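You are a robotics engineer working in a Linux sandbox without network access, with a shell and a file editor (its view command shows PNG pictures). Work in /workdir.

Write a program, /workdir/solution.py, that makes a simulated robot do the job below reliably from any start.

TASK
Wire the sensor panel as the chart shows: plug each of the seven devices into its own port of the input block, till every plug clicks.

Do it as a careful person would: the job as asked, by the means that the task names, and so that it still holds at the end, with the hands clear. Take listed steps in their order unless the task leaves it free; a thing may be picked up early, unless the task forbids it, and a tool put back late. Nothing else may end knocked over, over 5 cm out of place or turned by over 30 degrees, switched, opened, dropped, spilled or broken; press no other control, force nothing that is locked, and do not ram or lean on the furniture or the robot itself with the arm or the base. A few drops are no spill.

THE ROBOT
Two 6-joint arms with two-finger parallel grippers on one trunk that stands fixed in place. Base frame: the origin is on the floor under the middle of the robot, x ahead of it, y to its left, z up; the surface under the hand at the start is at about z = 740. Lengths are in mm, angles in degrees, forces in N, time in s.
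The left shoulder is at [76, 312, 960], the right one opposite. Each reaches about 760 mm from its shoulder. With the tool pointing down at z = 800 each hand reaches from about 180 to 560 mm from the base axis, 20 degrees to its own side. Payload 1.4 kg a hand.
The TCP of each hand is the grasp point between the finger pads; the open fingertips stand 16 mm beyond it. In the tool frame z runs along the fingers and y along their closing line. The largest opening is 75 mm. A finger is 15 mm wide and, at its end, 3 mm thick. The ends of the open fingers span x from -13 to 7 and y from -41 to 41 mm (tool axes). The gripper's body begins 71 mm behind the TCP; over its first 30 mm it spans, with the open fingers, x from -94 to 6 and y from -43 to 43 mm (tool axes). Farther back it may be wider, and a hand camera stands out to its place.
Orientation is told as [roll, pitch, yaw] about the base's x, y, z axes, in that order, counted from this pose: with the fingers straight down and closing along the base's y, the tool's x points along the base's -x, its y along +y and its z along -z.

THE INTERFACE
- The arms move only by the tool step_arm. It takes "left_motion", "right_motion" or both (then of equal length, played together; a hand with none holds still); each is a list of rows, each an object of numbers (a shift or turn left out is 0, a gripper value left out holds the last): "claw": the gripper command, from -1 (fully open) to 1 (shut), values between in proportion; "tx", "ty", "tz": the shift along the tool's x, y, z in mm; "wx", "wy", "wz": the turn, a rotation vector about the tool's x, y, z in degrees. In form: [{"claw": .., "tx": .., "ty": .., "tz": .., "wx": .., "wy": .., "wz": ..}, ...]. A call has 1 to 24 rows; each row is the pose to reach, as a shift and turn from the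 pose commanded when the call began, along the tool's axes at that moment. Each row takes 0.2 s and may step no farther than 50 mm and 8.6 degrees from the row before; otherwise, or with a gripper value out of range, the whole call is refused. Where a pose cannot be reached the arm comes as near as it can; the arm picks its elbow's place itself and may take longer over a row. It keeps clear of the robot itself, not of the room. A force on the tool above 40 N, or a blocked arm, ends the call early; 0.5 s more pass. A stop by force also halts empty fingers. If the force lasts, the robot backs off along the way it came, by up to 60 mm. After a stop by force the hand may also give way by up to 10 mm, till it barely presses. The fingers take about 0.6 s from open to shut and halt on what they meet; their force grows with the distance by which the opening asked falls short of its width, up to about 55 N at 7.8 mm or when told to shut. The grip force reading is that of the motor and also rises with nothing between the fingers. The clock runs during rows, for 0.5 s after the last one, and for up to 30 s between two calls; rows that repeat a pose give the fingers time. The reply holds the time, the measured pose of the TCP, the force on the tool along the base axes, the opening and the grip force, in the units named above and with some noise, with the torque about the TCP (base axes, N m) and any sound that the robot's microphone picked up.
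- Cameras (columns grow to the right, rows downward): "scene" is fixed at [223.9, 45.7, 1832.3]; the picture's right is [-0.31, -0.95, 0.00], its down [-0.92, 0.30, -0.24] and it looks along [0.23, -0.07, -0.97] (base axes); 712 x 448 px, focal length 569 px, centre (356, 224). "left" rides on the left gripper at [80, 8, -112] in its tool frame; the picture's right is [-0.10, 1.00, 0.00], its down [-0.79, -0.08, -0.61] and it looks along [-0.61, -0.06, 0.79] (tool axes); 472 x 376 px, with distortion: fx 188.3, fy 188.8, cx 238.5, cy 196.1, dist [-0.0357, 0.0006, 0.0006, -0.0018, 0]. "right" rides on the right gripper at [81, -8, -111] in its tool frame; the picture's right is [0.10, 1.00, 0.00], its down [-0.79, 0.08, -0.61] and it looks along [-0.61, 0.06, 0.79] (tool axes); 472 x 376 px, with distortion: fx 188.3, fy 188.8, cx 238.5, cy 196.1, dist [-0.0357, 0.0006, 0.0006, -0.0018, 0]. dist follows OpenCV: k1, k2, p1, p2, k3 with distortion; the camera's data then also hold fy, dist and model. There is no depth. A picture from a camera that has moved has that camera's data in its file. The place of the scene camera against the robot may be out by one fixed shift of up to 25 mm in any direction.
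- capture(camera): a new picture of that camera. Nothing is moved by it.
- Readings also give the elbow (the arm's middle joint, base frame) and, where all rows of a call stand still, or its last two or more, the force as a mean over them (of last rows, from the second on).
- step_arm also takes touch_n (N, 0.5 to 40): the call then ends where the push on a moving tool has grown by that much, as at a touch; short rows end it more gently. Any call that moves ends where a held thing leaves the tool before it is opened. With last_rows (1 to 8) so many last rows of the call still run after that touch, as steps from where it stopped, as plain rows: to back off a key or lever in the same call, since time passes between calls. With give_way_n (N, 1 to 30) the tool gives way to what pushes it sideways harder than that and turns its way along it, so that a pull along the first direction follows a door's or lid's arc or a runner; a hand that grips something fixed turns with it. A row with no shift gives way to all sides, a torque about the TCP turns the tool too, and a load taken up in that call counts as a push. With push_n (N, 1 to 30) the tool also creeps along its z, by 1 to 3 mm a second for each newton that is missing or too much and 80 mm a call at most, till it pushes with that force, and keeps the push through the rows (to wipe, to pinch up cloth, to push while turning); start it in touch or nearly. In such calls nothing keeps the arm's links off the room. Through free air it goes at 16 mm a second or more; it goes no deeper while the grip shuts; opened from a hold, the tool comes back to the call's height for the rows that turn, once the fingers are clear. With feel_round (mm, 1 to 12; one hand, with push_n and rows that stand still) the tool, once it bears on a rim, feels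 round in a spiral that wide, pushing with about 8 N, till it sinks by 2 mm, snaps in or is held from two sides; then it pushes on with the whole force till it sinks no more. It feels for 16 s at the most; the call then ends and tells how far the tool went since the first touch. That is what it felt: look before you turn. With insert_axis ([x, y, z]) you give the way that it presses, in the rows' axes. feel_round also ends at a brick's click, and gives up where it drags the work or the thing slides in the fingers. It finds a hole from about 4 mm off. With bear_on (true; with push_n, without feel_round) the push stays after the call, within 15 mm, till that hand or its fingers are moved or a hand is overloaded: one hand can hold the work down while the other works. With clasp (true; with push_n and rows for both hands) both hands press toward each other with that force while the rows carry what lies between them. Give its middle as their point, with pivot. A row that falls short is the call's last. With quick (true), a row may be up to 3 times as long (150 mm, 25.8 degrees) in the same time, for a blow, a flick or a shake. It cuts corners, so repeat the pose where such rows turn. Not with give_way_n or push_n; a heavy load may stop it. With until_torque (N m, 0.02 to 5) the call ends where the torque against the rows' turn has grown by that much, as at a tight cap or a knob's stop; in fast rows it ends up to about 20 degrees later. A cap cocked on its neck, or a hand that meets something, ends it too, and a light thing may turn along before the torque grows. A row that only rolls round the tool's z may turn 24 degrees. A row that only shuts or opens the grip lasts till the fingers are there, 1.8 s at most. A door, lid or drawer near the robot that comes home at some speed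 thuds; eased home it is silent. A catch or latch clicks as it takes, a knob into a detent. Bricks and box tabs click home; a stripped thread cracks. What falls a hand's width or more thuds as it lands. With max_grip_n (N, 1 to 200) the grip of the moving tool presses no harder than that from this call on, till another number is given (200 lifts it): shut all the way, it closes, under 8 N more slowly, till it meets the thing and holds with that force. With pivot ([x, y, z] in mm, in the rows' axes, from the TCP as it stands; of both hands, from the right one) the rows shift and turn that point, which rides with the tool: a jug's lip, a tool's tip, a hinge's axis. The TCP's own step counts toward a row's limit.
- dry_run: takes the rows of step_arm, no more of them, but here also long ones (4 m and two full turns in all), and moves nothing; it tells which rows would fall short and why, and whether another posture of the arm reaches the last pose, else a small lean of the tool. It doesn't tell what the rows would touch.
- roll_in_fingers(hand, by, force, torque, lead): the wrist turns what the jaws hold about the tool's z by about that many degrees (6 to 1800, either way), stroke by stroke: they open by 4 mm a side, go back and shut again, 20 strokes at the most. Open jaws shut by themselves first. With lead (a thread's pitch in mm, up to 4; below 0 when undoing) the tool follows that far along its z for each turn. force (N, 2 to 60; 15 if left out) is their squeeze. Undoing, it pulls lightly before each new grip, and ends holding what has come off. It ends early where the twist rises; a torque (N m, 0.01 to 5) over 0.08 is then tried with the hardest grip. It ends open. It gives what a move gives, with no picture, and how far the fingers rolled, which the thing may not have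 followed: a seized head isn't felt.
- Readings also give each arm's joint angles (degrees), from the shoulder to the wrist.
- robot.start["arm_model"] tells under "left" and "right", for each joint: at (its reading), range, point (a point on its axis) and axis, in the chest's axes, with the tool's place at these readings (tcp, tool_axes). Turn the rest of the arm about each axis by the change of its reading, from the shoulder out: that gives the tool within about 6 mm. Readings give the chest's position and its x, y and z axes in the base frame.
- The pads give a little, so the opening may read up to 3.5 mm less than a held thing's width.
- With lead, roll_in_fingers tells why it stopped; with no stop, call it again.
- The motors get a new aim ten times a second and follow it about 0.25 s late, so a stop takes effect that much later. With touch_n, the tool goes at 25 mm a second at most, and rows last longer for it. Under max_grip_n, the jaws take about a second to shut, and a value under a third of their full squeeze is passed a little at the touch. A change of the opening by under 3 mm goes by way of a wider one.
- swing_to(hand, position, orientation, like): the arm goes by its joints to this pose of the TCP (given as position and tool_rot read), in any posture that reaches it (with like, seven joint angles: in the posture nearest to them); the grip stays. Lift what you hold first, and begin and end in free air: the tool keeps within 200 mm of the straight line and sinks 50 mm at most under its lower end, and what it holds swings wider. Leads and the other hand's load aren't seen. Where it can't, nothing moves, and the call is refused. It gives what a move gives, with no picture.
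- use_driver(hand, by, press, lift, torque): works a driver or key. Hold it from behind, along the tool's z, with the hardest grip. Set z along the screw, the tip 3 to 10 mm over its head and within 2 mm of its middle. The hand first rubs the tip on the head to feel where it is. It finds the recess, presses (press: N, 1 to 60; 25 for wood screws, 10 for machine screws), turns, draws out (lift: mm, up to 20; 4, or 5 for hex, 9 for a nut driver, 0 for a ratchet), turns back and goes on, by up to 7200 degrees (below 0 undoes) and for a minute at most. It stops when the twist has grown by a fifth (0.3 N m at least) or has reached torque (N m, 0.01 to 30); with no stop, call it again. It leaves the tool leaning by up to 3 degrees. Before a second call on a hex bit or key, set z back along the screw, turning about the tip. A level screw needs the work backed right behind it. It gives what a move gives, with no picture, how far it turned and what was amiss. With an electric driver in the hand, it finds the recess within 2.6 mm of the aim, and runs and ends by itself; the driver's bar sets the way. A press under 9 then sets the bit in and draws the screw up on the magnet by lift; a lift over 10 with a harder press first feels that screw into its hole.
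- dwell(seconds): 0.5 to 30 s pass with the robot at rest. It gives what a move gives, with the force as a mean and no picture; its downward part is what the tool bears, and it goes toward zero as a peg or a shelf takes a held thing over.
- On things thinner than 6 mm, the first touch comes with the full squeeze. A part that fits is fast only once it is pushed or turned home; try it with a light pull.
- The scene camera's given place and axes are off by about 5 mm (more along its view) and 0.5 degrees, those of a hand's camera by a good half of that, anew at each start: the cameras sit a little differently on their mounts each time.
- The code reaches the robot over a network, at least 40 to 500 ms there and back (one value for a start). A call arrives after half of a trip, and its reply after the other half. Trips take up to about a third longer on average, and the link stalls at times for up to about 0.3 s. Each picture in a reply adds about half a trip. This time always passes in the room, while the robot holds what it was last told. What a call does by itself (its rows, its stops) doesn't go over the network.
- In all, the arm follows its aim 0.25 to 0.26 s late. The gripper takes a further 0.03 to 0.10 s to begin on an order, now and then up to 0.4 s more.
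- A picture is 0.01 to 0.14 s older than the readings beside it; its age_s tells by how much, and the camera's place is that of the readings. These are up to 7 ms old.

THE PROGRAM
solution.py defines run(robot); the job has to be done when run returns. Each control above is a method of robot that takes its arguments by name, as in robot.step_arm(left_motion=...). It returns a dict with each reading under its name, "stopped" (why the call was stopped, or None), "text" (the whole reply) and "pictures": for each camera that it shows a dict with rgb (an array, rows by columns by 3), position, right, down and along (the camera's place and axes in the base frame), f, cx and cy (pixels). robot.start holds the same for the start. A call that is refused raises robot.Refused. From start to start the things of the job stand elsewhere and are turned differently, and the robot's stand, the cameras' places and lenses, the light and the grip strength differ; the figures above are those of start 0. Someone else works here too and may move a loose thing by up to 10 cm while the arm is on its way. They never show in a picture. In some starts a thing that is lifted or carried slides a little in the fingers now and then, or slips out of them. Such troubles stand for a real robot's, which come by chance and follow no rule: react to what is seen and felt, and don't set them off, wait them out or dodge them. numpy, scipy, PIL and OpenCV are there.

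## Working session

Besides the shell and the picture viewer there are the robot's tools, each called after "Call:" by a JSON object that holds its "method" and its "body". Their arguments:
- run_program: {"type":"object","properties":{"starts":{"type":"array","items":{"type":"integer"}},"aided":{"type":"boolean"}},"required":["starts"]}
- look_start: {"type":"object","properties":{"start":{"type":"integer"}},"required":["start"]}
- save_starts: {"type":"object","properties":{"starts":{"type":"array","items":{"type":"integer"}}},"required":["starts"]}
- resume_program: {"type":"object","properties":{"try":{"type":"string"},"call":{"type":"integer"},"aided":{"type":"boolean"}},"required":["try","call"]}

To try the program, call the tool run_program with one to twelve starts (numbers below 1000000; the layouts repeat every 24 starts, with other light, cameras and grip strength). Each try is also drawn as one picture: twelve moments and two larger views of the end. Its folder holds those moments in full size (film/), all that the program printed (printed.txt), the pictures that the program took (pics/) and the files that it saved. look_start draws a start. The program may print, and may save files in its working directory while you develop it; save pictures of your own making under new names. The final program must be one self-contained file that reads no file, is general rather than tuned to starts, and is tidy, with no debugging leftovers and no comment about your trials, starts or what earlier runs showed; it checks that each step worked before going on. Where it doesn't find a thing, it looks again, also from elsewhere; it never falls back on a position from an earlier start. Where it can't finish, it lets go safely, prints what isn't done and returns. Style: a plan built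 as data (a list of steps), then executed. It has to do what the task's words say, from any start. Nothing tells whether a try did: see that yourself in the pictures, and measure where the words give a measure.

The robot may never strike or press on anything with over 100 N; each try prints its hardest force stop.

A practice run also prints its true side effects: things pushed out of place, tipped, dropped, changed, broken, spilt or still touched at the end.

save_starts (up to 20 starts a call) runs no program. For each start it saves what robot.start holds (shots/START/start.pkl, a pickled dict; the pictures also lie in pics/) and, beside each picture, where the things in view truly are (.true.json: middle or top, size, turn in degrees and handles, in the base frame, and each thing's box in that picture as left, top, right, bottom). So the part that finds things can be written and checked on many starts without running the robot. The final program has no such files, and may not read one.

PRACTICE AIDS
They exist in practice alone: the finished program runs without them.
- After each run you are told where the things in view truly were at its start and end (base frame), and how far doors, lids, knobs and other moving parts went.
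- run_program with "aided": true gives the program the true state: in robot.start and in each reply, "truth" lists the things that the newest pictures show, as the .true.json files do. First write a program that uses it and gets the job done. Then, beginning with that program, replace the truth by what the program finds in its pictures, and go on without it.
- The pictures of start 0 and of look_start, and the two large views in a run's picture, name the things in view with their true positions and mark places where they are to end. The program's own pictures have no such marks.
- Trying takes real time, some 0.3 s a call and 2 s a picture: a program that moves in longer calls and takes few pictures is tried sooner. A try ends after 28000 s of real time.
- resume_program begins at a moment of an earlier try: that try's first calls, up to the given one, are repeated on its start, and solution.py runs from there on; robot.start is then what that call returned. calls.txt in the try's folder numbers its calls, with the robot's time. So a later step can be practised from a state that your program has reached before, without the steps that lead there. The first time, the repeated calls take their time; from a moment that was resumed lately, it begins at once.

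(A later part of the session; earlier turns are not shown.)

View /workdir/tmp/a.png

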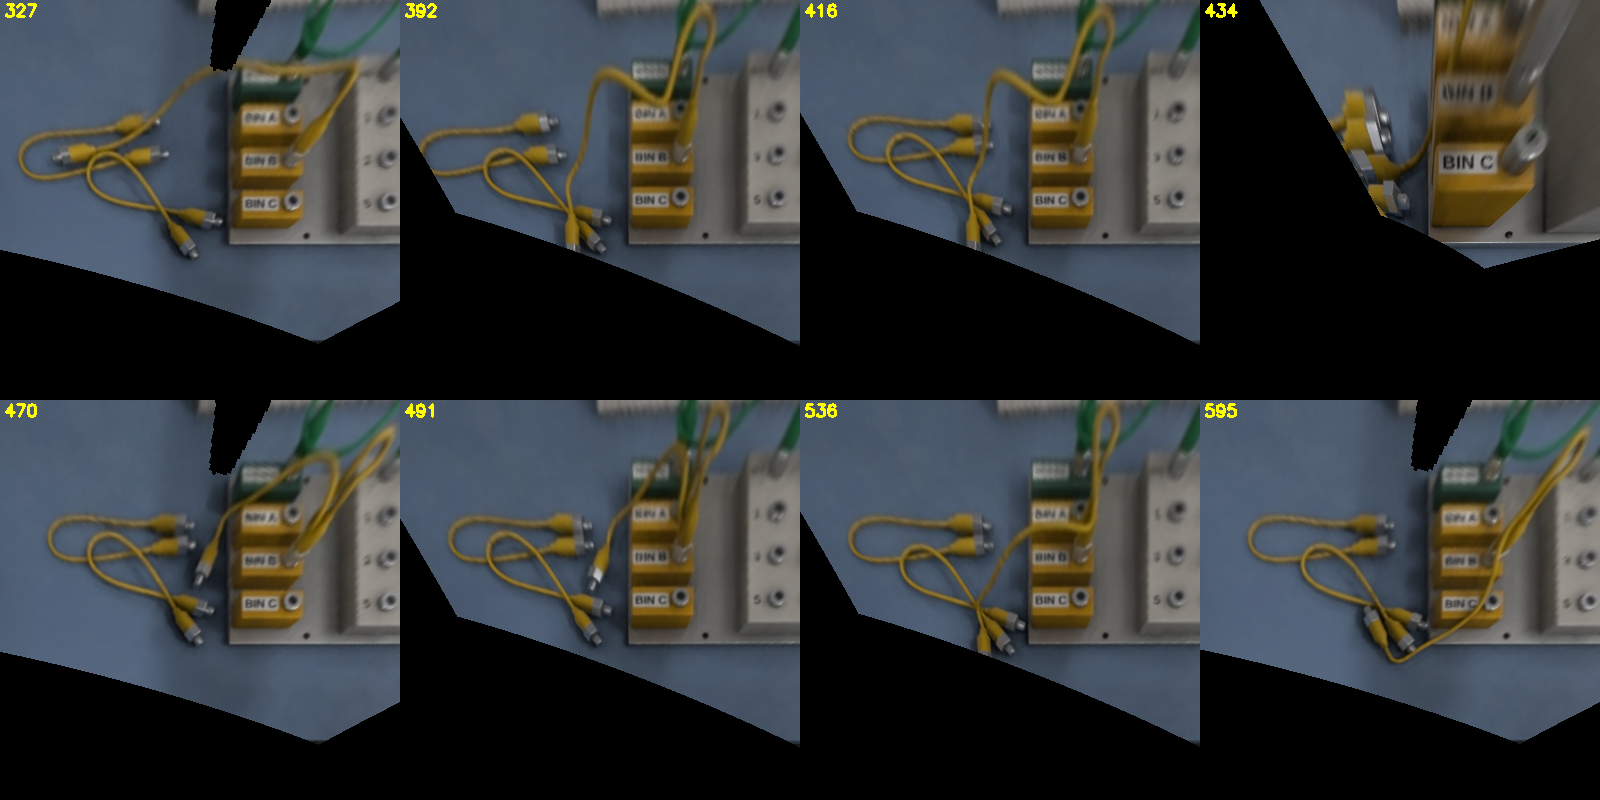

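```bash
cd /workdir && ls src dev tmp | head -150 && wc -l src/* && cat build.py
```

```text
dev:
arm.py
base.py
cage.py
cam0.py
crop.py
data.py
devtools.py
exp1.py
exp2.py
exp3.py
exp4.py
exp5.py
exp6.py
exp7.py
exp8.py
f.sh
held.py
kin.py
lay.py
lib.py
new.py
ov.py
pair.py
plan.py
prof.py
sheet.py
show.py
sum.py
t3.py
top.py
tr.sh
tru.py
tru2.py
vis.py
x1.py
x2.py
x3.py
x4.py
x5.py
x6.py
x7.py
x8.py
xr.sh
zoom.py

src:
0_head.py
1_job_data.py
a_geometry.py
b_view.py
c_panel.py
d_hand.py
e_plugs.py
f_chain.py
g_arm.py
h_bench.py
i_planning.py
j_fitting.py
k_job.py

tmp:
a.png
arm.py
b.png
b1.png
b2.png
b3.png
ba.pkl
ba.py
blobs.py
c.png
c1.py
c2.py
ct.pkl
e.py
e1.py
e2.py
e30.py
e31.py
e32.py
e32b.py
e33.py
e33b.py
ed.py
f1.pkl
f1.py
f2.py
fitm.py
fr.py
h1.py
h2.py
h3.py
held.pkl
j1.pkl
j1.py
j_actions_029.py
k1.pkl
k1.py
k2.py
k3.py
k4.py
k5.py
k6.py
k7.py
k8.py
kp.py
locks.pkl
m0.png
m1.png
m1.py
m1_0.pkl
m1_1.pkl
m2.png
m2.py
m3.png
m3.py
m4.png
m4.py
m5.png
m5.py
m6.py
m7.py
meas.py
mont.py
p1.py
p2.py
p3.py
plugs.pkl
probe2.pkl
q1.py
q2.py
q3.py
q4.py
q5.py
q6.py
r1.py
reach.py
s0.txt
s1.py
s1.txt
s2.pkl
s2.py
s2.txt
s3.txt
src_019
src_021
src_027
src_029
src_030
    10 src/0_head.py
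     6 src/1_job_data.py
    98 src/a_geometry.py
   149 src/b_view.py
    91 src/c_panel.py
    52 src/d_hand.py
   215 src/e_plugs.py
    44 src/f_chain.py
   258 src/g_arm.py
   112 src/h_bench.py
   287 src/i_planning.py
   152 src/j_fitting.py
   461 src/k_job.py
  1935 total
import glob,sys,re
src=''.join(open(f).read() for f in sorted(glob.glob('/workdir/src/*.py')))
if 'final' in sys.argv:
    src=''.join(l for l in src.splitlines(True) if not l.rstrip().endswith('#DEV'))
else:
    src+=open('/workdir/dev/devtools.py').read()
    for a in sys.argv[1:]:
        src+='\n'+(open(a).read() if a.endswith('.py') else a)+'\n'
compile(src,'solution.py','exec')
open('/workdir/solution.py','w').write(src)
print(len(src.splitlines()),'lines')
```

```bash
cd /workdir && cat src/0_head.py src/1_job_data.py src/k_job.py
```

```text
import functools
import itertools
import math
from dataclasses import dataclass, replace

import cv2
import numpy as np
from scipy.spatial import cKDTree
from scipy.spatial.distance import cdist
from scipy.spatial.transform import Rotation

# The chart's rows: device, port. Far ports come first, so that the hand never has to reach past a plugged lead.
WIRING = [('NETWORK', 'NET'), ('SUPPLY', '24 V'), ('BIN B', '1'), ('VACUUM', '2'), ('BIN A', '3'), ('BIN C', '5'), ('NEST', '6')]

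LATCHING, UNLATCHING = 'snap', 'pop'        # what the microphone tells
TABLE_Z, TABLE_HALF_WIDTH, AHEAD, MAX_GAP = 740.0, 545.0, 460.0, 75.0


# ---------------------------------------------------------------- the job

class Setback(Exception):
    """An attempt has failed; the step starts again from what the pictures show."""


class NothingToTake(Setback):
    """The pictures show no plug that will do."""


# Places to look from, for the left hand (the right one mirrors them): yaw, tilt, position.
REST, FIRST_REST = (0, 0, (-200, 430, 230)), (0, 0, (-200, 312, 230))
FIRST_VIEWS = [(45, -5, (-40, 140, 200)), (90, -20, (10, 130, 170)), (0, 10, (-40, 80, 150)), (-40, 40, (-40, 170, 130)),
               (20, 0, (-80, 100, 220)), (60, -10, (0, 60, 210))]
SURVEY = [(-10, 25, (-110, 260, 185)), (70, -20, (-120, 260, 185)), (95, -20, (50, 260, 185)), (-60, 15, (10, 290, 185))]
ARCH_VIEWS = [(-15, 35, (-140, 140, 205))]
WIDE_VIEWS = [(45, 15, (10, 330, 200)), (80, 5, (-120, 330, 200)), (60, -20, (-140, 70, 230)), (-70, -5, (-130, 120, 230)), (-20, 15, (-50, 80, 235))]
ATTEMPTS, PATIENCE = 14, 4


def link(links, a, others):
    """The best evidence that a cable joins this plug or socket to one of the others."""
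    return max([0.0] + [links.get(pair, 0.0) for b in others for pair in ((a, b), (b, a))])


def claim(links, plug, plugs):
    """How much another plug needs this one as the other end of its lead. Cables are traced from both ends, which must agree."""
    def mutual(a, b):
        return max(0.0, (links.get((a, b), 0.0) + links.get((b, a), 0.0)) / 2)
    return max([0.0] + [mutual(plug, other) - 0.7 * max(mutual(other, rival) for rival in plugs if rival is not plug)
                        for other in plugs if other is not plug])


def free_end(socket, plugs, links, bystanders):
    """Of these plugs the one, if any, whose cable leads to the socket. It has moved since its lead was lifted."""
    tail, ties = standing(socket).at(PLUG_LENGTH), {}
    for plug in plugs:
        if np.linalg.norm(plug.at(PLUG_LENGTH) - tail) < CABLE_LENGTH:
            unmoved = any(np.linalg.norm(plug.at(30) - other.at(30)) < 10 and plug.axis @ other.axis > 0.9 for other in bystanders)
            outward = unit((plug.at(30) - tail) * [1, 1, 0]) @ plug.axis
            ties[plug] = (0.7 * (link(links, plug, [socket]) - claim(links, plug, plugs)) + plug.score + 0.2 * outward
                          - cdist([tail], plug.cable).min() / 300 - 0.6 * unmoved)
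    note('ties', [(p.at(33).round(), round(t, 2)) for p, t in ties.items()]) #DEV
    likely = [plug for plug in ties if ties[plug] > (0.15 if len(plugs) > 1 else -0.3)]
    return sorted(likely, key=lambda plug: ties[plug] + 2 * min(plug.score, 0.5))[-1:]


def free_leads(plugs, links, sockets):
    """Those of the plugs whose lead has no end in a socket; those whose other end is in sight, if there are any."""
    plugs = [plug for plug in plugs if link(links, plug, sockets) <= max(0.3, link(links, plug, plugs))]
    return [plug for plug in plugs if link(links, plug, plugs) > 0.2] or plugs


def station(arm, yaw, tilt, position):
    return pose(tool_axes(arm.sign * yaw, tilt), np.multiply(position, [1, arm.sign, 1]))


class Job:

    def __init__(self, robot):
        self.arms = {side: Arm(robot, side) for side in ('left', 'right')}
        self.bench = Bench()
        self.views = []
        self.held = None        # the plug in the working hand, in the tool's frame

    def arm_at(self, socket):
        return self.arms['left' if SOCKETS[socket][1] > 0 else 'right']

    # ---- getting about

    def look(self, arm):
        return arm.look(self.bench.plugged)

    def go(self, arm, goal, gap=None, mate=None, speed=1.0):
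        """Takes the hand round the obstacles to the goal; `mate` holds the other end of its lead. Tells whether it got there."""
        path = route(arm, self.bench, goal, gap, self.held, mate)
        arrived = path is not None and not arm.follow(path, gap, speed)['cut']
        if self.held and arm.gap < 1.5:
            self.held = None
            raise Setback('the lead has slipped out of the fingers')
        return arrived

    def rest(self, side):
        arm = self.arms[side]
        goal = station(arm, *(REST if arm.sightings else FIRST_REST))
        if apart(arm.tool(), goal)[0] > 80:
            self.bench.arrange()
            if not self.go(arm, goal):
                arm.line(shifted(arm.tool(), 60 * UP), speed=0.5)
                q = arm.joints_for(goal, arm.rest)
                if not self.go(arm, goal) and q is not None:
                    arm.follow([q])
        return apart(arm.tool(), goal)[0] < 100

    def make_way_for(self, arm):
        self.rest('left' if arm.side == 'right' else 'right')

    def find_panel(self, side):
        """Learns where the panel is for this arm, and where the fingers are for its camera."""
        arm, views = self.arms[side], []
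        for place in FIRST_VIEWS:
            q = arm.joints_for(station(arm, *place), arm.rest)
            if q is None:
                continue
            arm.follow([q], MAX_GAP)
            if not arm.sightings:
                view = arm.snapshot()
                T, share, _ = find_panel(view, TABLE_Z)
                note('first lock', share, inv(T @ inv(view.told))[:3, 3]) #DEV
                if share < 0.6:
                    continue
                panel = view.told @ inv(T)
                turn = math.degrees(math.atan2(panel[1, 0], panel[0, 0]))
                arm.base = inv(pose(rot(UP, turn), [*panel[:2, 3], TABLE_Z]))
            views.append(self.look(arm))
            if len(arm.sightings) >= 4:
                break
        self.bench.note_table([view for view in views if view.locked])
        return len(arm.sightings) >= 2 and arm.find_fingers(views)

    def survey(self, arm, colours, places):
        """Looks over this arm's side of the table. Gives the loose plugs, and for each the evidence of where its cable ends."""
        bench = self.bench
        bench.arrange()
        if apart(arm.tool(), station(arm, *places[-1]))[0] < apart(arm.tool(), station(arm, *places[0]))[0]:
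            places = places[::-1]
        self.views = []
        for place in places:
            if self.go(arm, station(arm, *place), 0.0 if arm.tool()[2, 3] > 150 else None):
                if arm.gap > 5:
                    arm.grip(0)
                self.views.append(self.look(arm))
        if len(self.views) < 2:
            raise Setback('the hand cannot get to look at the table')
        bench.note_table(self.views)
        area = Bench.CELLS[bench.top & (arm.sign * Bench.CELLS[..., 1] > -40)][:, :2]
        bench.loose[arm.sign], links = [], {}
        for colour in colours:
            plugs = find_plugs(self.views, colour, area, [standing(socket) for socket in bench.plugged])
            sockets = [socket for socket in bench.plugged if colour_of(socket) == colour and not any(socket in pair for pair in bench.arches)]
            ends, names = plugs + [standing(socket) for socket in sockets], plugs + sockets
            for name, plug in zip(names, ends):
                endings, loose_end = trace_cable(self.views, plug, ends)
                links.update({(name, names[number]): evidence for number, (evidence, _) in endings.items()})
                plug.cable = max(endings.values(), key=lambda ending: ending[0], default=loose_end)[1]
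            bench.loose[arm.sign] += plugs
        number = {plug: i for i, plug in enumerate(bench.loose[arm.sign])} #DEV
        note('survey', [(i, p.colour[0], round(p.score, 2), *p.at(33).round().astype(int), round(bearing_of(p.axis)), round(rise_of(p.axis))) for p, i in number.items()], {(number.get(a, a), number.get(b, b)): round(float(v), 2) for (a, b), v in links.items()}) #DEV
        keep_scene(self, arm) #DEV
        return bench.loose[arm.sign], links

    def check_sockets(self, arm):
        """Notes the sockets that the last survey shows empty. If none is, a plug heard to unlatch is that of the latest device."""
        bench = self.bench
        plugged = [socket for socket in bench.plugged if self.arm_at(socket) is arm]
        empty = [socket for socket in plugged if is_missing(self.views, standing(socket))]
        if UNLATCHING in arm.heard and not empty:
            bench.doubtful.update([socket for socket in plugged if socket in DEVICES][-1:])
        arm.heard.discard(UNLATCHING)
        if bench.doubtful or empty: note('DOUBT', bench.doubtful, 'empty', empty) #DEV
        for socket in empty:
            bench.vacate(socket)

    # ---- handling a plug

    def choose(self, arm, plugs):
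        """A plug and the best grip on it. Leads that might slide away go first, then far ones."""
        choices = []
        for plug in plugs:
            self.bench.arrange(but=plug)
            best = None
            for grips in (low_grips, top_grips, turned_grips, cable_grips):
                best = best_grip(arm, self.bench, grips(plug), best.cost if best else 50) or best
            urgency = 5 * plug.score + plug.tip[0] / 30 + 12 * (is_restless(plug) and plug.axis[0] < 0.1)
            choices += [(best.cost - urgency, plug, best)] if best else []
        note('choices', [(p.at(33)[:2].round(), g.way, round(g.cost, 1)) for _, p, g in choices]) #DEV
        if not choices:
            raise NothingToTake('no plug can be taken')
        note('chosen', min(choices, key=lambda choice: choice[0])[2].way) #DEV
        return min(choices, key=lambda choice: choice[0])[1:]

    def refit(self, arm, plug, grip, earlier_views):
        """Looks at the plug again, and gives the grip as it has to be now."""
        view = self.look(arm)
        if earlier_views:
            seen = fit_plug(earlier_views + [view] * 3, plug, 2.5, 6)
        else:
            seen = slide_plug(view, plug, unit([plug.axis, np.cross(plug.axis, UP)]), [3.0, 3.0], turn=6.0)
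        note('refit', seen.at(30) - plug.at(30), round(bearing_of(seen.axis) - bearing_of(plug.axis)), round(rise_of(seen.axis)), round(seen.score, 2), round(plug_score([view], seen), 2)) #DEV
        if plug_score([view], seen) < 0.2:
            if grip.plug is plug:
                self.bench.bystanders += [plug] * (plug.score < 0.45)
                raise Setback('the plug is not where it was')
            return grip
        R = Rotation.align_vectors([seen.axis], [plug.axis])[0].as_matrix()
        change = pose(R, seen.tip - R @ plug.tip) if grip.plug is plug else np.eye(4)
        plug.tip, plug.axis = seen.tip, seen.axis
        return replace(grip, tool=change @ grip.tool)

    def pick(self, arm, plug, grip):
        """Takes the plug and lifts it."""
        bench, on_plug = self.bench, grip.plug is plug
        bench.arrange()
        bench.failed_grips.append(grip.tool)
        if not self.go(arm, shifted(grip.tool, ABOVE_PLUG * UP), grip.gap):
            raise Setback('the way to the plug is blocked')
        grip = self.refit(arm, plug, grip, self.views)
        if not arm.line(shifted(grip.tool, 14 * UP), speed=0.4):
            raise Setback('the plug is out of reach')
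        grip = self.refit(arm, plug, grip, [])
        arm.settle(shifted(grip.tool, 12 * UP), PAD, [2.5, 2.5, 6], 2)
        held = self.between_fingers(arm, grip, 2.0 * on_plug, self.touch_down(arm, grip.tool))
        arm.send([arm.leaning(arm.tool(), PAD, -1.5 * UP)] * 3, 0)
        arm.line(shifted(arm.tool(), 30 * UP), speed=0.5, gap=0)
        if on_plug:
            held = self.check_hold(arm, held)
        elif arm.gap < 1.5:
            raise Setback('the cable is not in the fingers')
        bench.failed_grips.pop()
        bench.lift(plug)
        self.held = held

    def touch_down(self, arm, goal):
        """Lowers the hand to the goal, and on till the fingertips bear on the table if that is near. Tells whether it is."""
        spare = fingertip_height(goal, arm.gap)
        for deeper in spare + np.array([5, 10, 15]) if spare < 7 else [1]:
            if not arm.line(shifted(goal, -deeper * UP), speed=0.2, free=False):
                arm.line(shifted(goal, -spare * (spare < 7) * UP), speed=0.2, free=False)
            if arm.tool()[2, 3] > goal[2, 3] - deeper + 3.5:
                break
        return spare < 7

    def between_fingers(self, arm, grip, doubt, on_table):
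        """Looks at the plug between the open fingers. Gives the pose in the tool's frame that it will have when they close."""
        view, plug = self.look(arm), grip.plug
        T = arm.tool()
        note('at grip, tool off', T[:3, 3] - grip.tool[:3, 3], 'tips', fingertip_height(T, arm.gap).round(1)) #DEV
        if T[2, 3] > grip.tool[2, 3] + 6.5:
            raise Setback('a finger stands on something')
        if doubt:
            seen = slide_plug(view, plug, unit([plug.axis, np.cross(plug.axis, UP)]), [doubt, 2.0], turn=doubt)
            plug = seen if seen.score > 0.2 else plug
        if on_table:        # the touch tells the hand's height better than the pictures do
            T = shifted(T, -0.8 * np.clip(fingertip_height(T, arm.gap), -7, 3) * UP)
        lying = moved(plug, inv(T))
        axis = unit(lying.axis * [1, 0, 1])
        held = Plug(plug.colour, lying.at(grip.back) * [1, 0, 1] + grip.back * axis, axis)
        note('held back', round((held.tip - PAD) @ axis, 1), 'deep', round(np.cross(axis, held.tip - PAD)[1], 1), 'side', lying.at(grip.back)[1].round(1), 'lean', round(math.degrees(math.atan2(axis[0], axis[2]))), 'score', round(plug.score, 2)) #DEV
        truth('lying', arm, held) #DEV
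        return held

    def check_hold(self, arm, held):
        """Looks how far the plug has slid along its axis; fails if it is not in the fingers."""
        view = self.look(arm)
        T = view.T @ inv(arm.mount)
        seen = moved(slide_plug(view, moved(held, T), (T[:3, :3] @ held.axis)[None], [5.0]), inv(T))
        note('hold gap', arm.gap, 'slide', round((seen.tip - held.tip) @ held.axis, 1), 'score', round(seen.score, 2), 'tip', seen.tip) #DEV
        truth('hold', arm, seen) #DEV
        if not 10 < arm.gap < 18.5:
            raise Setback('the plug is not in the fingers')
        return seen if seen.score > 0.25 else replace(held, score=seen.score)

    def pull_out(self, arm, socket):
        """Takes hold of the plug that stands in the socket and draws it out."""
        bench, plug, axis = self.bench, standing(socket), rot([0, 1, 0], PUSH_LEAN - 2) @ UP
        held = Plug(plug.colour, PAD + GRIP_BACK * axis, axis)
        note('PULL OUT', socket) #DEV
        bench.arrange(vacant=socket)
        yaws = [yaw for yaw, _ in approaches(arm, bench, held, socket)]
        yaws.sort(key=lambda yaw: sum(apart(T, upright(held, yaw, plug.tip))[1] < 22 for T in bench.failed_grips))
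        bench.arrange()
        for yaw in yaws[:3]:
            goal = upright(held, yaw, plug.tip)
            if self.go(arm, backed_off(goal, yaw), OPEN_GAP):
                break
        else:
            raise Setback('the way to the plug is blocked')
        self.look(arm)
        arm.line(goal, speed=0.3, free=False)
        self.look(arm)
        arm.settle(goal, PAD, [2, 2, 2], 2)
        held = self.between_fingers(arm, Grip(plug, GRIP_BACK, goal), 0, False)
        arm.grip(0)
        if arm.gap < 10:
            bench.vacate(socket)
            raise Setback('the socket is empty')
        if arm.gap > HOLD_GAP + 0.9:
            bench.failed_grips.append(goal)
            self.let_go(arm, yaw)
            raise Setback('a cable is caught with the plug')
        if not Fitting(arm, bench, held, yaw, socket).withdraw():
            bench.doubtful.discard(socket)
            raise Setback('the plug is fast after all')
        self.held = self.check_hold(arm, held)
        bench.vacate(socket)

    def lay_out(self, arm, socket):
        """Lets the lead's free end dangle, and sets it down where the way to the socket will leave it easy to take."""
        watch('picked', self, arm) #DEV
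        goal = hang_pose(arm, self.bench, self.held, socket)
        if goal is not None and self.go(arm, goal):
            watch('hung', self, arm) #DEV
            arm.line(shifted(goal, -75 * UP), speed=0.2)
            watch('sunk', self, arm) #DEV

    def insert(self, arm, socket, mate, gap):
        """Carries the held plug, which the fingers closed on to this gap, to the socket, pushes it home and lets go of it."""
        bench, mouth, taken = self.bench, SOCKETS[socket], self.held
        for yaw, give in approaches(arm, bench, taken, socket)[:3]:
            if self.go(arm, upright(taken, yaw, mouth + ABOVE_SOCKET * UP, give), mate=mate, speed=0.6):
                break
        else:
            raise Setback('the way to the socket is blocked')
        watch('hover', self, arm) #DEV
        held = self.held = self.check_hold(arm, taken)
        if arm.gap < gap - 0.35 or held.score < 0.1 or not -2.7 < back_of(held) - back_of(taken) < 1.8:
            raise Setback('the plug has moved in the fingers')
        arm.heard.discard(LATCHING)
        fitting = Fitting(arm, bench, held, yaw, socket)
        latched = fitting.find_mouth(give) and fitting.push_home()
        if not latched and fitting.withdraw() and arm.gap > 10:
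            raise Setback('the plug does not go in')
        bench.plugged.append(socket)
        self.let_go(arm, yaw)
        if not latched:
            bench.doubtful.add(socket)
            raise Setback('the plug has not clicked, and has not come back with the hand')

    def let_go(self, arm, yaw):
        """Leaves a plug that stands in a socket."""
        self.held = None
        arm.grip(RELEASE_GAP)
        any(arm.line(backed_off(arm.tool(), yaw, *retreat), speed=0.5) for retreat in RETREATS)

    def put_away(self, arm, mate=None):
        """Lays whatever the hand holds on the table, and lets go; `mate` holds the lead's other end, if any does."""
        if self.held and arm.gap > 1.5:
            spots = tethered_spots(arm, mate, range(42, -40, -13)) if mate else open_spots(arm, arm.tool()[:3, 3])
            goal = lay_down_pose(arm, self.bench, self.held, spots)
            path = None if goal is None else route(arm, self.bench, shifted(goal, 25 * UP), None, self.held, mate)
            if path is not None and not arm.follow(path, speed=0.6)['cut']:
                arm.line(goal, speed=0.3, free=False)
        self.held = None
        arm.grip(OPEN_GAP)
        arm.line(shifted(arm.tool(), 45 * UP), speed=0.5)

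    # ---- steps

    def plug_in(self, arm, pair, places):
        """Sets one plug of a pair's lead: a doubtful one, else the device's, else the port's."""
        bench, colour = self.bench, colour_of(pair[0])
        colours = {colour_of(device) for device, port in WIRING if self.arm_at(device) is arm and port not in bench.plugged}
        plugs, links = self.survey(arm, sorted(colours | {colour}), places + ARCH_VIEWS * (pair[0] in bench.plugged))
        self.check_sockets(arm)
        socket, mate = sorted(pair, key=lambda socket: (socket not in bench.doubtful, socket in bench.plugged))
        mate = mate if mate in bench.plugged else None
        if bench.is_fast(socket):
            return
        note('=== STEP', [socket]) #DEV
        try:
            if socket in bench.doubtful:
                self.pull_out(arm, socket)
            else:
                wanted = [plug for plug in plugs if plug.colour == colour]
                wanted = free_end(mate, wanted, links, bench.bystanders) if mate else free_leads(wanted, links, bench.plugged)
                self.pick(arm, *self.choose(arm, wanted))
            gap = arm.gap
            if not fits_socket(self.held):
                raise Setback('the grip is not fit for a socket')
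            if not mate:
                socket, bench.bystanders = pair[0], list(plugs)
                self.lay_out(arm, socket)
            self.insert(arm, socket, mate, gap)
        except Setback as setback:
            note('SETBACK', socket, setback) #DEV
            self.put_away(arm, mate)
            raise
        if mate:
            bench.arches[pair] = arch(*map(standing, pair))

    def connect(self, *pair):
        """Joins a device to its port. If the lead's second end proves too hard to get, the first is drawn out to begin afresh."""
        arm, bench = self.arm_at(pair[0]), self.bench
        trouble, unseen = 0, False
        for _ in range(ATTEMPTS):
            if all(map(bench.is_fast, pair)) and UNLATCHING not in arm.heard:
                break
            if not trouble:
                bench.forget_tries()
            self.make_way_for(arm)
            try:
                self.plug_in(arm, pair, SURVEY + WIDE_VIEWS * unseen)
                trouble, unseen = 0, False
            except Setback as setback:
                unseen = isinstance(setback, NothingToTake)
                trouble += 2 if unseen else 1
            ends = [socket for socket in pair if socket in bench.plugged]
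            if trouble >= PATIENCE and len(ends) == 1 and bench.is_fast(ends[0]):
                trouble, unseen = 0, False
                bench.doubtful.update(ends)
            elif trouble >= PATIENCE and unseen:
                break
        return all(map(bench.is_fast, pair))

    def inspect(self, side):
        """Looks whether the plugs on this side are still in their sockets."""
        arm = self.arms[side]
        self.make_way_for(arm)
        try:
            self.survey(arm, [], SURVEY + ARCH_VIEWS)
        except Setback:
            return False
        self.check_sockets(arm)
        return True

    def relay(self, side):
        """If the other arm lacks a lead and this one has it, lays it in front of the panel on the other's side."""
        arm, bench = self.arms[side], self.bench
        lacking = {colour_of(device) for device, port in WIRING if self.arm_at(device) is not arm and not {device, port} & set(bench.plugged)}
        for _ in range(3 if lacking else 0):
            self.make_way_for(arm)
            try:
                plugs, links = self.survey(arm, sorted(lacking), SURVEY + WIDE_VIEWS)
                self.pick(arm, *self.choose(arm, free_leads(plugs, links, bench.plugged)))
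                goal = lay_down_pose(arm, bench, self.held, relay_spots(arm))
                if goal is None or not any(self.go(arm, shifted(goal, [0, 190 * arm.sign, height])) for height in (250, 170)):
                    raise Setback('the way to the other side is blocked')
                if arm.line(shifted(goal, 25 * UP), speed=0.4) and arm.line(goal, speed=0.3, free=False):
                    self.held = None
                    self.put_away(arm)
                    return True
                raise Setback('the lead could not be laid down')
            except NothingToTake:
                break
            except Setback as setback:
                note('SETBACK', 'relay', setback) #DEV
                self.put_away(arm)
        return not lacking


SIDES = ['left', 'right']
CLEAR = [(Job.rest, side) for side in SIDES]
FIND = [(step, side) for side in SIDES for step in (Job.find_panel, Job.rest)]
WIRE = [(Job.connect, device, port) for device, port in WIRING] + CLEAR
RELAY = [(Job.relay, side) for side in SIDES]
INSPECT = [(Job.inspect, side) for side in SIDES]
PLAN = CLEAR + FIND + WIRE + RELAY + WIRE + INSPECT + WIRE      # a step that has nothing left to do moves nothing


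def run(robot):
    job = Job(robot)
    for step, *arguments in PLAN:
        note('=== STEP', step.__name__, arguments) #DEV
        if not step(job, *arguments) and step is Job.find_panel:
            print('The panel was not found.')
            break
    for device, port in WIRING:
        if not (job.bench.is_fast(device) and job.bench.is_fast(port)):
            print('Not done:', device, 'to port', port)
```

```bash
cd /workdir && cat src/g_arm.py src/h_bench.py
```

```text
class Arm:
    """One arm. Its readings are off by degrees, so each picture of the panel teaches a model of where it truly is.

    Poses that go in and out of this class are true ones, in the panel's frame.
    """

    LINK_MASS = np.array([1.5, 1.0, 0.45, 0.35, 0.8])
    YIELD = np.degrees(1 / np.array([80, 80, 80, 40, 10, 10]))      # degrees per N m
    BEAM_FRONT, BEAM_Z = 174.0, 850.0       # the beam that carries the arms, in the base frame
    IDLE_FRICTION = np.array([0.42, 0.33, 0.38, 0.68, 0.72, 0.78])      # degrees by which an unloaded joint trails its aim
    # Prior spread of the model: the panel's place; each joint's offset, flex under load and play; the camera's mount.
    SPREAD = np.r_[25, 25, 8, 0.008, 0.008, 0.08, np.radians([1, 1.5, 1.5, 3, 3, 3]), np.radians([0.01, 0.15, 0.3, 0.8, 0.8, 0.01]),
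                   np.radians([0.15] * 6), [1.5] * 3, [0.005] * 3]

    def __init__(self, robot, side):
        self.robot, self.side, self.sign = robot, side, 1 if side == 'left' else -1
        self.chain = Chain(robot.start, side)
        self.base = pose(np.eye(3), [-AHEAD, 0, -TABLE_Z])      # the robot's base in the panel's frame
        self.model, self.sightings, self.drift = np.zeros(len(self.SPREAD)), [], np.zeros(6)
        self.sag, self.stickiness = np.zeros(6), np.ones(6)
        self.table_level = 120.0
        self.aim, self.aim_is_sure, self.heard = None, False, set()
        self.take(robot.start)
        self.rest = np.array([0.0, 20, 115, 60, 90, 0])
        self.told_mount = self.mount = inv(self.reading) @ View(robot.start['pictures'][side]).told

    def listen(self, reply):
        self.heard |= {sound for sound in (LATCHING, UNLATCHING) if sound in reply['text']}

    def take(self, reply):
        self.listen(reply)
        turn = Rotation.from_euler('xyz', reply[self.side + '_tool_rot'], degrees=True).as_matrix()
        self.reading = pose(turn @ DOWN_POSE, reply[self.side + '_position'])
        self.aim = self.reading if self.aim is None else self.aim
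        self.gap = reply[self.side + '_finger_gap']
        self.joints = list(reply[self.side + '_joint angles'])
        self.q = self.chain.solve(self.reading, np.array(self.joints)[Chain.JOINTS], 0)[0]
        self.trail = self.chain.solve(self.aim, self.q, 0)[0] - self.q

    # ---- where the hand truly is

    def load(self, q):
        """Rough torque of the arm's weight on each joint."""
        F, P, A = self.chain.forward(q)
        lever = np.array([(P[1] + P[2]) / 2, (P[2] + P[3]) / 2, (P[3] + P[4]) / 2, P[4], 0.7 * P[5] + 0.3 * F[:3, 3]]) - P[:, None]
        reach = lever[..., 0] * A[:, None, 1] - lever[..., 1] * A[:, None, 0]
        return np.triu(reach, -1) @ self.LINK_MASS * 9.81e-3

    def camera(self, q, play, with_jacobian=False):
        m, load = self.model, self.load(q)
        F, P, A = self.chain.forward(q + np.degrees(m[6:12] + m[12:18] * load + m[18:24] * play))
        B = nudged(np.eye(4), m[:6]) @ self.base
        C = B @ F @ self.mount @ nudged(np.eye(4), m[24:])
        if not with_jacobian:
            return C
        A, R, eye, zero = A @ B[:3, :3].T, C[:3, :3], np.eye(3), np.zeros((3, 3))
        joints = np.vstack([np.cross(A, C[:3, 3] - placed(B, P)).T, A.T])
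        return C, np.hstack([np.block([[eye, np.cross(eye, C[:3, 3] - m[:3]).T], [zero, eye]]),
                             joints, joints * load, joints * play, np.block([[R, zero], [zero, R]])])

    def learn(self, T, information):
        covariance = 0.4 * np.linalg.inv(information + 1e-6 * np.eye(6)) + np.diag([0.5] * 3 + [0.003] * 3) ** 2
        self.sightings.append((self.q, self.play(), T, np.linalg.inv(covariance)))
        for _ in range(4 if len(self.sightings) < 4 else 1):
            H = np.diag(self.SPREAD ** -2.0)
            g = -H @ self.model
            for q, play, seen, weight in self.sightings[:8] + self.sightings[8:][-60:]:
                C, J = self.camera(q, play, True)
                error = difference(C, seen)
                weight = weight / (1 + (len(self.sightings) > 3) * (error @ weight @ error) / 25)
                H, g = H + J.T @ weight @ J, g + J.T @ weight @ error
            self.model = self.model + np.linalg.solve(H, g)

    def play(self):
        return np.clip(self.trail / 0.5, -1, 1)

    def tool(self, q=None):
        camera = self.camera(self.q, self.play()) if q is None else self.camera(q, np.zeros(6))
        return nudged(camera, self.drift) @ inv(self.mount)

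    def joints_for(self, T, q=None, margin=4.0):
        """Joint readings that put the tool at T, or None."""
        q = self.q if q is None else q
        for allowed in (30, 5, 1):
            q, miss = self.chain.solve(self.chain.forward(q)[0] @ inv(self.tool(q)) @ T, q, margin)
            if miss > allowed:
                return None
        return q if self.room(q) > min(0, self.room(self.q) - 1) else None

    def room(self, q):
        """How far elbow and wrist are from the table's side, where a wall may be, and the hand from the beam and the upper arm."""
        F, P, _ = self.chain.forward(q)
        wall = TABLE_HALF_WIDTH - (np.abs(placed(self.base, P[2:])[:, 1]) + [60, 47, 47, 47]).max()
        balls = hand_balls(0)[hand_balls(0)[:, 3] > 0]
        points, upper_arm = placed(F, balls[:, :3]), unit(P[2] - P[1])
        beam = np.hypot(np.maximum(points[:, 0] - self.BEAM_FRONT, 0), np.maximum(np.abs(points[:, 2] - self.BEAM_Z) - 17, 0))
        link = np.linalg.norm(points - P[1] - np.maximum((points - P[1]) @ upper_arm, 0)[:, None] * upper_arm, axis=1) - 47
        return min(wall, (np.minimum(beam, link) - balls[:, 3]).min())

    # ---- looking

    def snapshot(self):
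        reply = self.robot.capture(camera=self.side)
        self.listen(reply)
        view = View(reply['pictures'][self.side])
        view.blind = view.cover(hand_silhouette(self.gap), 2, self.mount)
        view.table_level = self.table_level = view.table_level or self.table_level
        q = self.chain.solve(view.told @ inv(self.told_mount), self.q, 0)[0]
        self.q, self.trail = q, self.trail + self.q - q
        return view

    def look(self, without=()):
        """A picture with the true pose of its camera; `without` names sockets that are plugged."""
        view = self.snapshot()
        expected = self.camera(self.q, self.play())
        if len(self.sightings) < 4:
            T, share, information = lock_on_panel(view, expected, without)
        else:
            spread = (3, 0.015) if len(self.sightings) < 8 else (1.2, 0.005)
            T, share, information = PANEL.track(view, expected, [5, 4, 3, 2, 2], spread, without)
            if 0 < share < 0.5:
                wider = PANEL.track(view, expected, [12, 10, 8, 6, 4, 3, 2, 2], (6, 0.03), without)
                T, share, information = wider if wider[1] > share + 0.15 else (T, share, information)
        view.locked, self.drift = share > (0.6 if len(self.sightings) < 4 else 0.42), np.zeros(6)
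        if view.locked:
            self.learn(T, information)
            self.drift = difference(self.camera(self.q, self.play()), T)
        view.T = nudged(self.camera(self.q, self.play()), self.drift)
        note(f'look {self.side} share {share:.2f} surprise', difference(expected, T) * [1, 1, 1, 57.3, 57.3, 57.3]); keep(self, view) #DEV
        return view

    def find_fingers(self, views):
        """Corrects the camera's mount from pictures of the open fingers. Tells whether they were seen."""
        outline, fits = finger_outline(self.gap), []
        for view in views:
            view.blind = np.zeros_like(view.blind)
            fits.append(outline.track(view, self.told_mount, [9, 8, 6, 5, 4, 3, 2, 2], (3, 0.004)))
        offsets = [difference(self.told_mount, T) for T, share, _ in fits if share > 0.6]
        note('fingers', [(round(f[1], 2), difference(self.told_mount, f[0])[:3]) for f in fits]) #DEV
        if offsets:
            self.mount = nudged(self.told_mount, np.median(offsets, 0))
        return bool(offsets)

    # ---- moving

    def confirm_aim(self):
        """Rows count from the robot's commanded pose, which no reading tells. A swing to where the hand is sets it."""
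        angles = Rotation.from_matrix(self.reading[:3, :3] @ DOWN_POSE).as_euler('xyz', degrees=True)
        try:
            reply = self.robot.swing_to(hand=self.side, position=self.reading[:3, 3].tolist(), orientation=angles.tolist(), like=self.joints)
        except self.robot.Refused as why:
            note('swing refused', why) #DEV
            return
        self.aim, self.aim_is_sure = self.reading, not reply['stopped']
        self.take(reply)

    def send(self, aims, gap=None, **options):
        """Plays the aims (poses as the robot reads them), split into rows of allowed length. Returns the last reply."""
        poses = [self.aim]
        for aim in aims:
            last, (mm, degrees) = poses[-1], apart(poses[-1], aim)
            parts = math.ceil(max(mm / 48, degrees / 8.3, 1e-6))
            poses += [between(last, aim, (i + 1) / parts) for i in range(parts)]
        for first in range(1, len(poses), 24):
            part = poses[first:first + 24]
            rows = [dict(zip(('tx', 'ty', 'tz', 'wx', 'wy', 'wz'), np.r_[D[:3, 3], np.degrees(rotvec(D[:3, :3]))].round(4).tolist()))
                    for D in inv(self.aim) @ np.array(part)]
            if gap is not None:
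                rows = [{**row, 'claw': float(np.clip(1 - 2 * gap / MAX_GAP, -1, 1))} for row in rows]
            reply = self.robot.step_arm(**{self.side + '_motion': rows}, **options)
            reply['cut'] = bool(reply['stopped']) or 'out of reach' in reply['text']
            self.aim, self.aim_is_sure = (None, False) if reply['cut'] else (part[-1], self.aim_is_sure)
            self.take(reply)
            if reply['cut']:
                break
        return reply

    def friction(self, q):
        """Degrees by which each joint trails a moving aim."""
        return self.stickiness * (self.IDLE_FRICTION + 0.16 * self.YIELD * np.abs(self.load(q)))

    def aim_at(self, q):
        return self.chain.forward(np.clip(q + self.sag, self.chain.low + 1, self.chain.high - 1))[0]

    def follow(self, path, gap=None, speed=1.0, free=True, pressing=None, **options):
        """Goes through the joint waypoints, each joint's aim leading by its friction.

        `free`: it ends in free air. `pressing`: a point of the tool and the force that it is to keep up.
        """
        if not self.aim_is_sure:
            self.confirm_aim()
        aims, before = [], self.q
        for q in path:
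            step = q - before
            mm, degrees = apart(self.chain.forward(before)[0], self.chain.forward(q)[0])
            count = max(1, math.ceil(max(mm / 42, degrees / 7.5, np.abs(step).max() / 9) / speed))
            way = np.clip(step / 0.12, -1, 1)
            lead = way * self.friction(q) + (0 if pressing is None else self.bend(q, *pressing))
            aims += [self.aim_at(before + share * step + lead) for share in np.arange(1, count + 1) / count]
            before = q
        reply = self.send(aims + aims[-1:], gap, **options)
        miss = np.clip(before - self.q, -1, 1)
        note('  follow', int(free), 'miss', before - self.q, 'way', way.round(), 'sag', self.sag, 'stick', self.stickiness, 'q', self.q.round(), 'F', reply[self.side + '_ft_force']); _dump(('move', dict(call=_DEV['calls'], side=self.side, free=free, cut=reply['cut'], q=self.q, goal=before, way=way, step=step, trail=self.trail, load=self.load(self.q), F=reply[self.side + '_ft_force']))) #DEV
        if free and not reply['cut']:
            self.sag = np.clip(0.9 * self.sag + 0.45 * miss, -1.5, 1.5)
            self.stickiness = np.clip(self.stickiness + 0.08 * miss * way, 0.6, 1.6)
        return reply

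    def bend(self, q, point, force):
        """How far the joints' aims must lead for a `point` of the tool to press with this force: the joints are springs."""
        F, origins, axes = self.chain.forward(q)
        return self.YIELD * (np.cross(axes, placed(F, point) - origins) @ (self.base[:3, :3].T @ force)) / 1000

    def leaning(self, T, point, force):
        """The aim that holds the tool at T while its `point` presses with this force. One too far off counts as blocked."""
        q = self.joints_for(T, margin=1.0)
        q = self.q if q is None else q
        bend = self.bend(q, point, force)
        lead = np.clip((q - self.q) / 0.5, -1, 1) * self.friction(q)
        aims = (self.aim_at(q + lead + share * bend) for share in np.arange(1, 0, -0.04))
        return next((aim for aim in aims if apart(aim, self.reading)[0] < 10 + 5 * max(np.linalg.norm(force), 20)), self.aim)

    def ease_to(self, aim, rows, **options):
        return self.send([between(self.aim, aim, share) for share in np.arange(1, rows + 1) / rows] + [aim] * 2, **options)

    def relax(self):
        return self.ease_to(self.aim_at(self.q), 3)

    def straight(self, A, B, q):
        """Joint waypoints along the straight line from A to B, or None."""
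        path = []
        for T in glide(A, B, 40, 15):
            q = self.joints_for(T, q, margin=2.5)
            if q is None:
                return None
            path.append(q)
        return path

    def line(self, T, **options):
        """Goes straight to T. Tells whether the move ran to its end."""
        path = self.straight(self.tool(), T, self.q)
        if path is None: note('line unreachable') #DEV
        return path is not None and not self.follow(path, **options)['cut']

    def settle(self, goal, point, allowed, tries):
        """Creeps up to the goal, until a point of the tool is off by less than `allowed` (ahead, sideways, up)."""
        across = unit(goal[:3, 1] * [1, 1, 0])
        for _ in range(tries):
            off = np.array([np.cross(across, UP), across, UP]) @ (placed(self.tool(), point) - placed(goal, point))
            note('settle', off) #DEV
            if (np.abs(off) < allowed).all():
                break
            self.line(goal, speed=0.3)

    def grip(self, gap, **options):
        return self.send([self.aim] * 3, gap, **options)


# ---------------------------------------------------------------- what stands in the way

SEATED_DEPTH = 11.0


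def colour_of(socket):
    return {**DEVICES, **PORTS}[socket][2]


def standing(socket):
    return Plug(colour_of(socket), SOCKETS[socket] - SEATED_DEPTH * UP, -UP)


def arch(a, b):
    """The likely course of a cable from plug a to plug b."""
    s = np.linspace(0, 1, 40)[:, None]
    ends = a.at(PLUG_LENGTH), b.at(PLUG_LENGTH)
    curves = [(1 - s) ** 3 * ends[0] + 3 * (1 - s) ** 2 * s * (ends[0] - pull * a.axis) + 3 * (1 - s) * s ** 2 * (ends[1] - pull * b.axis)
              + s ** 3 * ends[1] for pull in range(20, 200, 15)]
    return min(curves, key=lambda curve: abs(np.linalg.norm(np.diff(curve, axis=0), axis=1).sum() - CABLE_LENGTH))


def is_restless(plug):
    """A lead that lies nearer than the panel and points past it has nothing to stop it if it is brushed."""
    x, y, _ = plug.at(30)
    return x < -PLATE[0] and plug.axis[1] * y < 0


class Bench:
    """The table as last seen: the panel, the plugs and cables, and tall things such as the chart."""

    CELL = 4.0
    XS, YS = np.arange(-320, 400, CELL), np.arange(-600, 601, CELL)
    CELLS = grid(XS, YS, [0]).reshape(len(XS), len(YS), 3)
    ON_PANEL = (np.abs(CELLS[..., :2]) < np.add(PLATE, 12)).all(2)

    def __init__(self):
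        self.plugged, self.doubtful = [], set()     # sockets with a plug in them; those whose plug has to be set anew
        self.arches = {}        # the cable between each pair of joined sockets
        self.loose = {1: [], -1: []}        # plugs lying on the left and on the right
        self.bystanders = []        # plugs as they lay before the present lead was lifted
        self.forget_tries()
        self.seen_bare = np.zeros(self.ON_PANEL.shape, bool)
        self.note_table([])
        self.arrange()

    def forget_tries(self):
        self.failed_grips, self.tried_places = [], np.zeros((0, 3))

    def is_fast(self, socket):
        return socket in self.plugged and socket not in self.doubtful

    def vacate(self, socket):
        self.plugged.remove(socket)
        self.doubtful.discard(socket)
        self.arches = {pair: curve for pair, curve in self.arches.items() if socket not in pair}
        self.arrange()

    def note_table(self, views):
        """Whatever is beyond the panel and has never shown the table's blue counts as a tall thing."""
        for view in views:
            uv = view.project(self.CELLS)
            self.seen_bare |= (sample(view.channel['yellow'], uv) < view.table_tone / 2) & view.shows(uv)
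        bare = cv2.morphologyEx(self.seen_bare.astype(np.uint8), cv2.MORPH_OPEN, np.ones((2, 2)), borderValue=0)
        self.top = cv2.morphologyEx(bare | self.ON_PANEL, cv2.MORPH_CLOSE, np.ones((9, 9))) > 0
        tall = (~self.top & (self.CELLS[..., 0] > PLATE[0] + 45)).astype(np.uint8)
        self.from_tall = self.CELL * (cv2.distanceTransform(1 - tall, cv2.DIST_L2, 5) - cv2.distanceTransform(tall, cv2.DIST_L2, 5))
        self.from_edge = self.CELL * cv2.distanceTransform((self.top & ~self.ON_PANEL).astype(np.uint8), cv2.DIST_L2, 5)

    def lookup(self, plan, points):
        return sample(plan, (points[..., 1::-1] - [self.YS[0], self.XS[0]]) / self.CELL)

    def arrange(self, but=None, vacant=None):
        """Gathers the obstacles, leaving out a loose plug or the one in a socket, with its cable."""
        def tree(parts):
            return cKDTree(np.vstack([[0, 0, -500], *parts]))
        backs, loose = np.arange(6, 50, 5.0), [plug for plug in self.loose[1] + self.loose[-1] if plug is not but]
        cables = np.vstack([[0, 0, -500], *[plug.cable for plug in loose], *[self.arches[pair] for pair in self.arches if vacant not in pair]])
        if but is not None:
            cables = cables[cdist(cables, but.cable[:22]).min(1) > 7]
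        self.fixed = tree([standing(socket).at(backs) for socket in self.plugged if socket != vacant]
                          + [centre - 7 * UP for centre in [*SOCKETS.values(), CAP]])
        self.movable, self.bendable = tree([plug.at(backs) for plug in loose]), tree([cables])
        self.restless = tree([part for plug in loose if is_restless(plug) for part in (plug.at(backs), plug.cable)])

    def lift(self, plug):
        """Forgets a plug that the hand has taken, with the rest of its lead."""
        for side, plugs in self.loose.items():
            self.loose[side] = [other for other in plugs if other is not plug and np.linalg.norm(other.at(PLUG_LENGTH) - plug.cable[-1]) > 8]
        self.arrange()

    def room(self, poses, balls):
        """For each pose of these balls: their distance from fixed things, from loose plugs and from cables (up to 20 mm)."""
        poses, nearest = np.array(poses), np.full((3, len(poses)), 20.0)
        for radius in np.unique(balls[:, 3]):
            some = balls[balls[:, 3] == radius, :3]
            points = (some @ poses[:, :3, :3].transpose(0, 2, 1) + poses[:, None, :3, 3]).reshape(-1, 3)
            fingertip = np.tile((some[:, 2] > 0) & (radius == 0), len(poses))      # these may graze
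            fixed, movable, bendable = (tree.query(points, distance_upper_bound=radius + 29)[0] for tree in (self.fixed, self.movable, self.bendable))
            from_tall = self.lookup(self.from_tall, points)
            fixed = np.min([np.minimum(points[:, 2], PANEL.distance(points)) + 6 * fingertip, fixed - 8.5 + 3 * fingertip,
                            np.maximum(from_tall, (points[:, 2] - 70 + 2 * from_tall) / 2.2) - 6, TABLE_HALF_WIDTH - np.abs(points[:, 1])], 0)
            distances = np.array([fixed, movable - 8, bendable - CABLE_RADIUS]) - radius
            nearest = np.minimum(nearest, distances.reshape(3, len(poses), -1).min(2))
        return nearest.T

    def crowding(self, poses, balls, margins):
        """For each pose a cost that grows as the balls come nearer than the margins; about 10 at a touch."""
        short = np.maximum(1 - self.room(poses, balls) / margins, 0)
        return (np.minimum(short, [99, 2, 1.5]) ** 2) @ [16.0, 5.0, 1.5]
```

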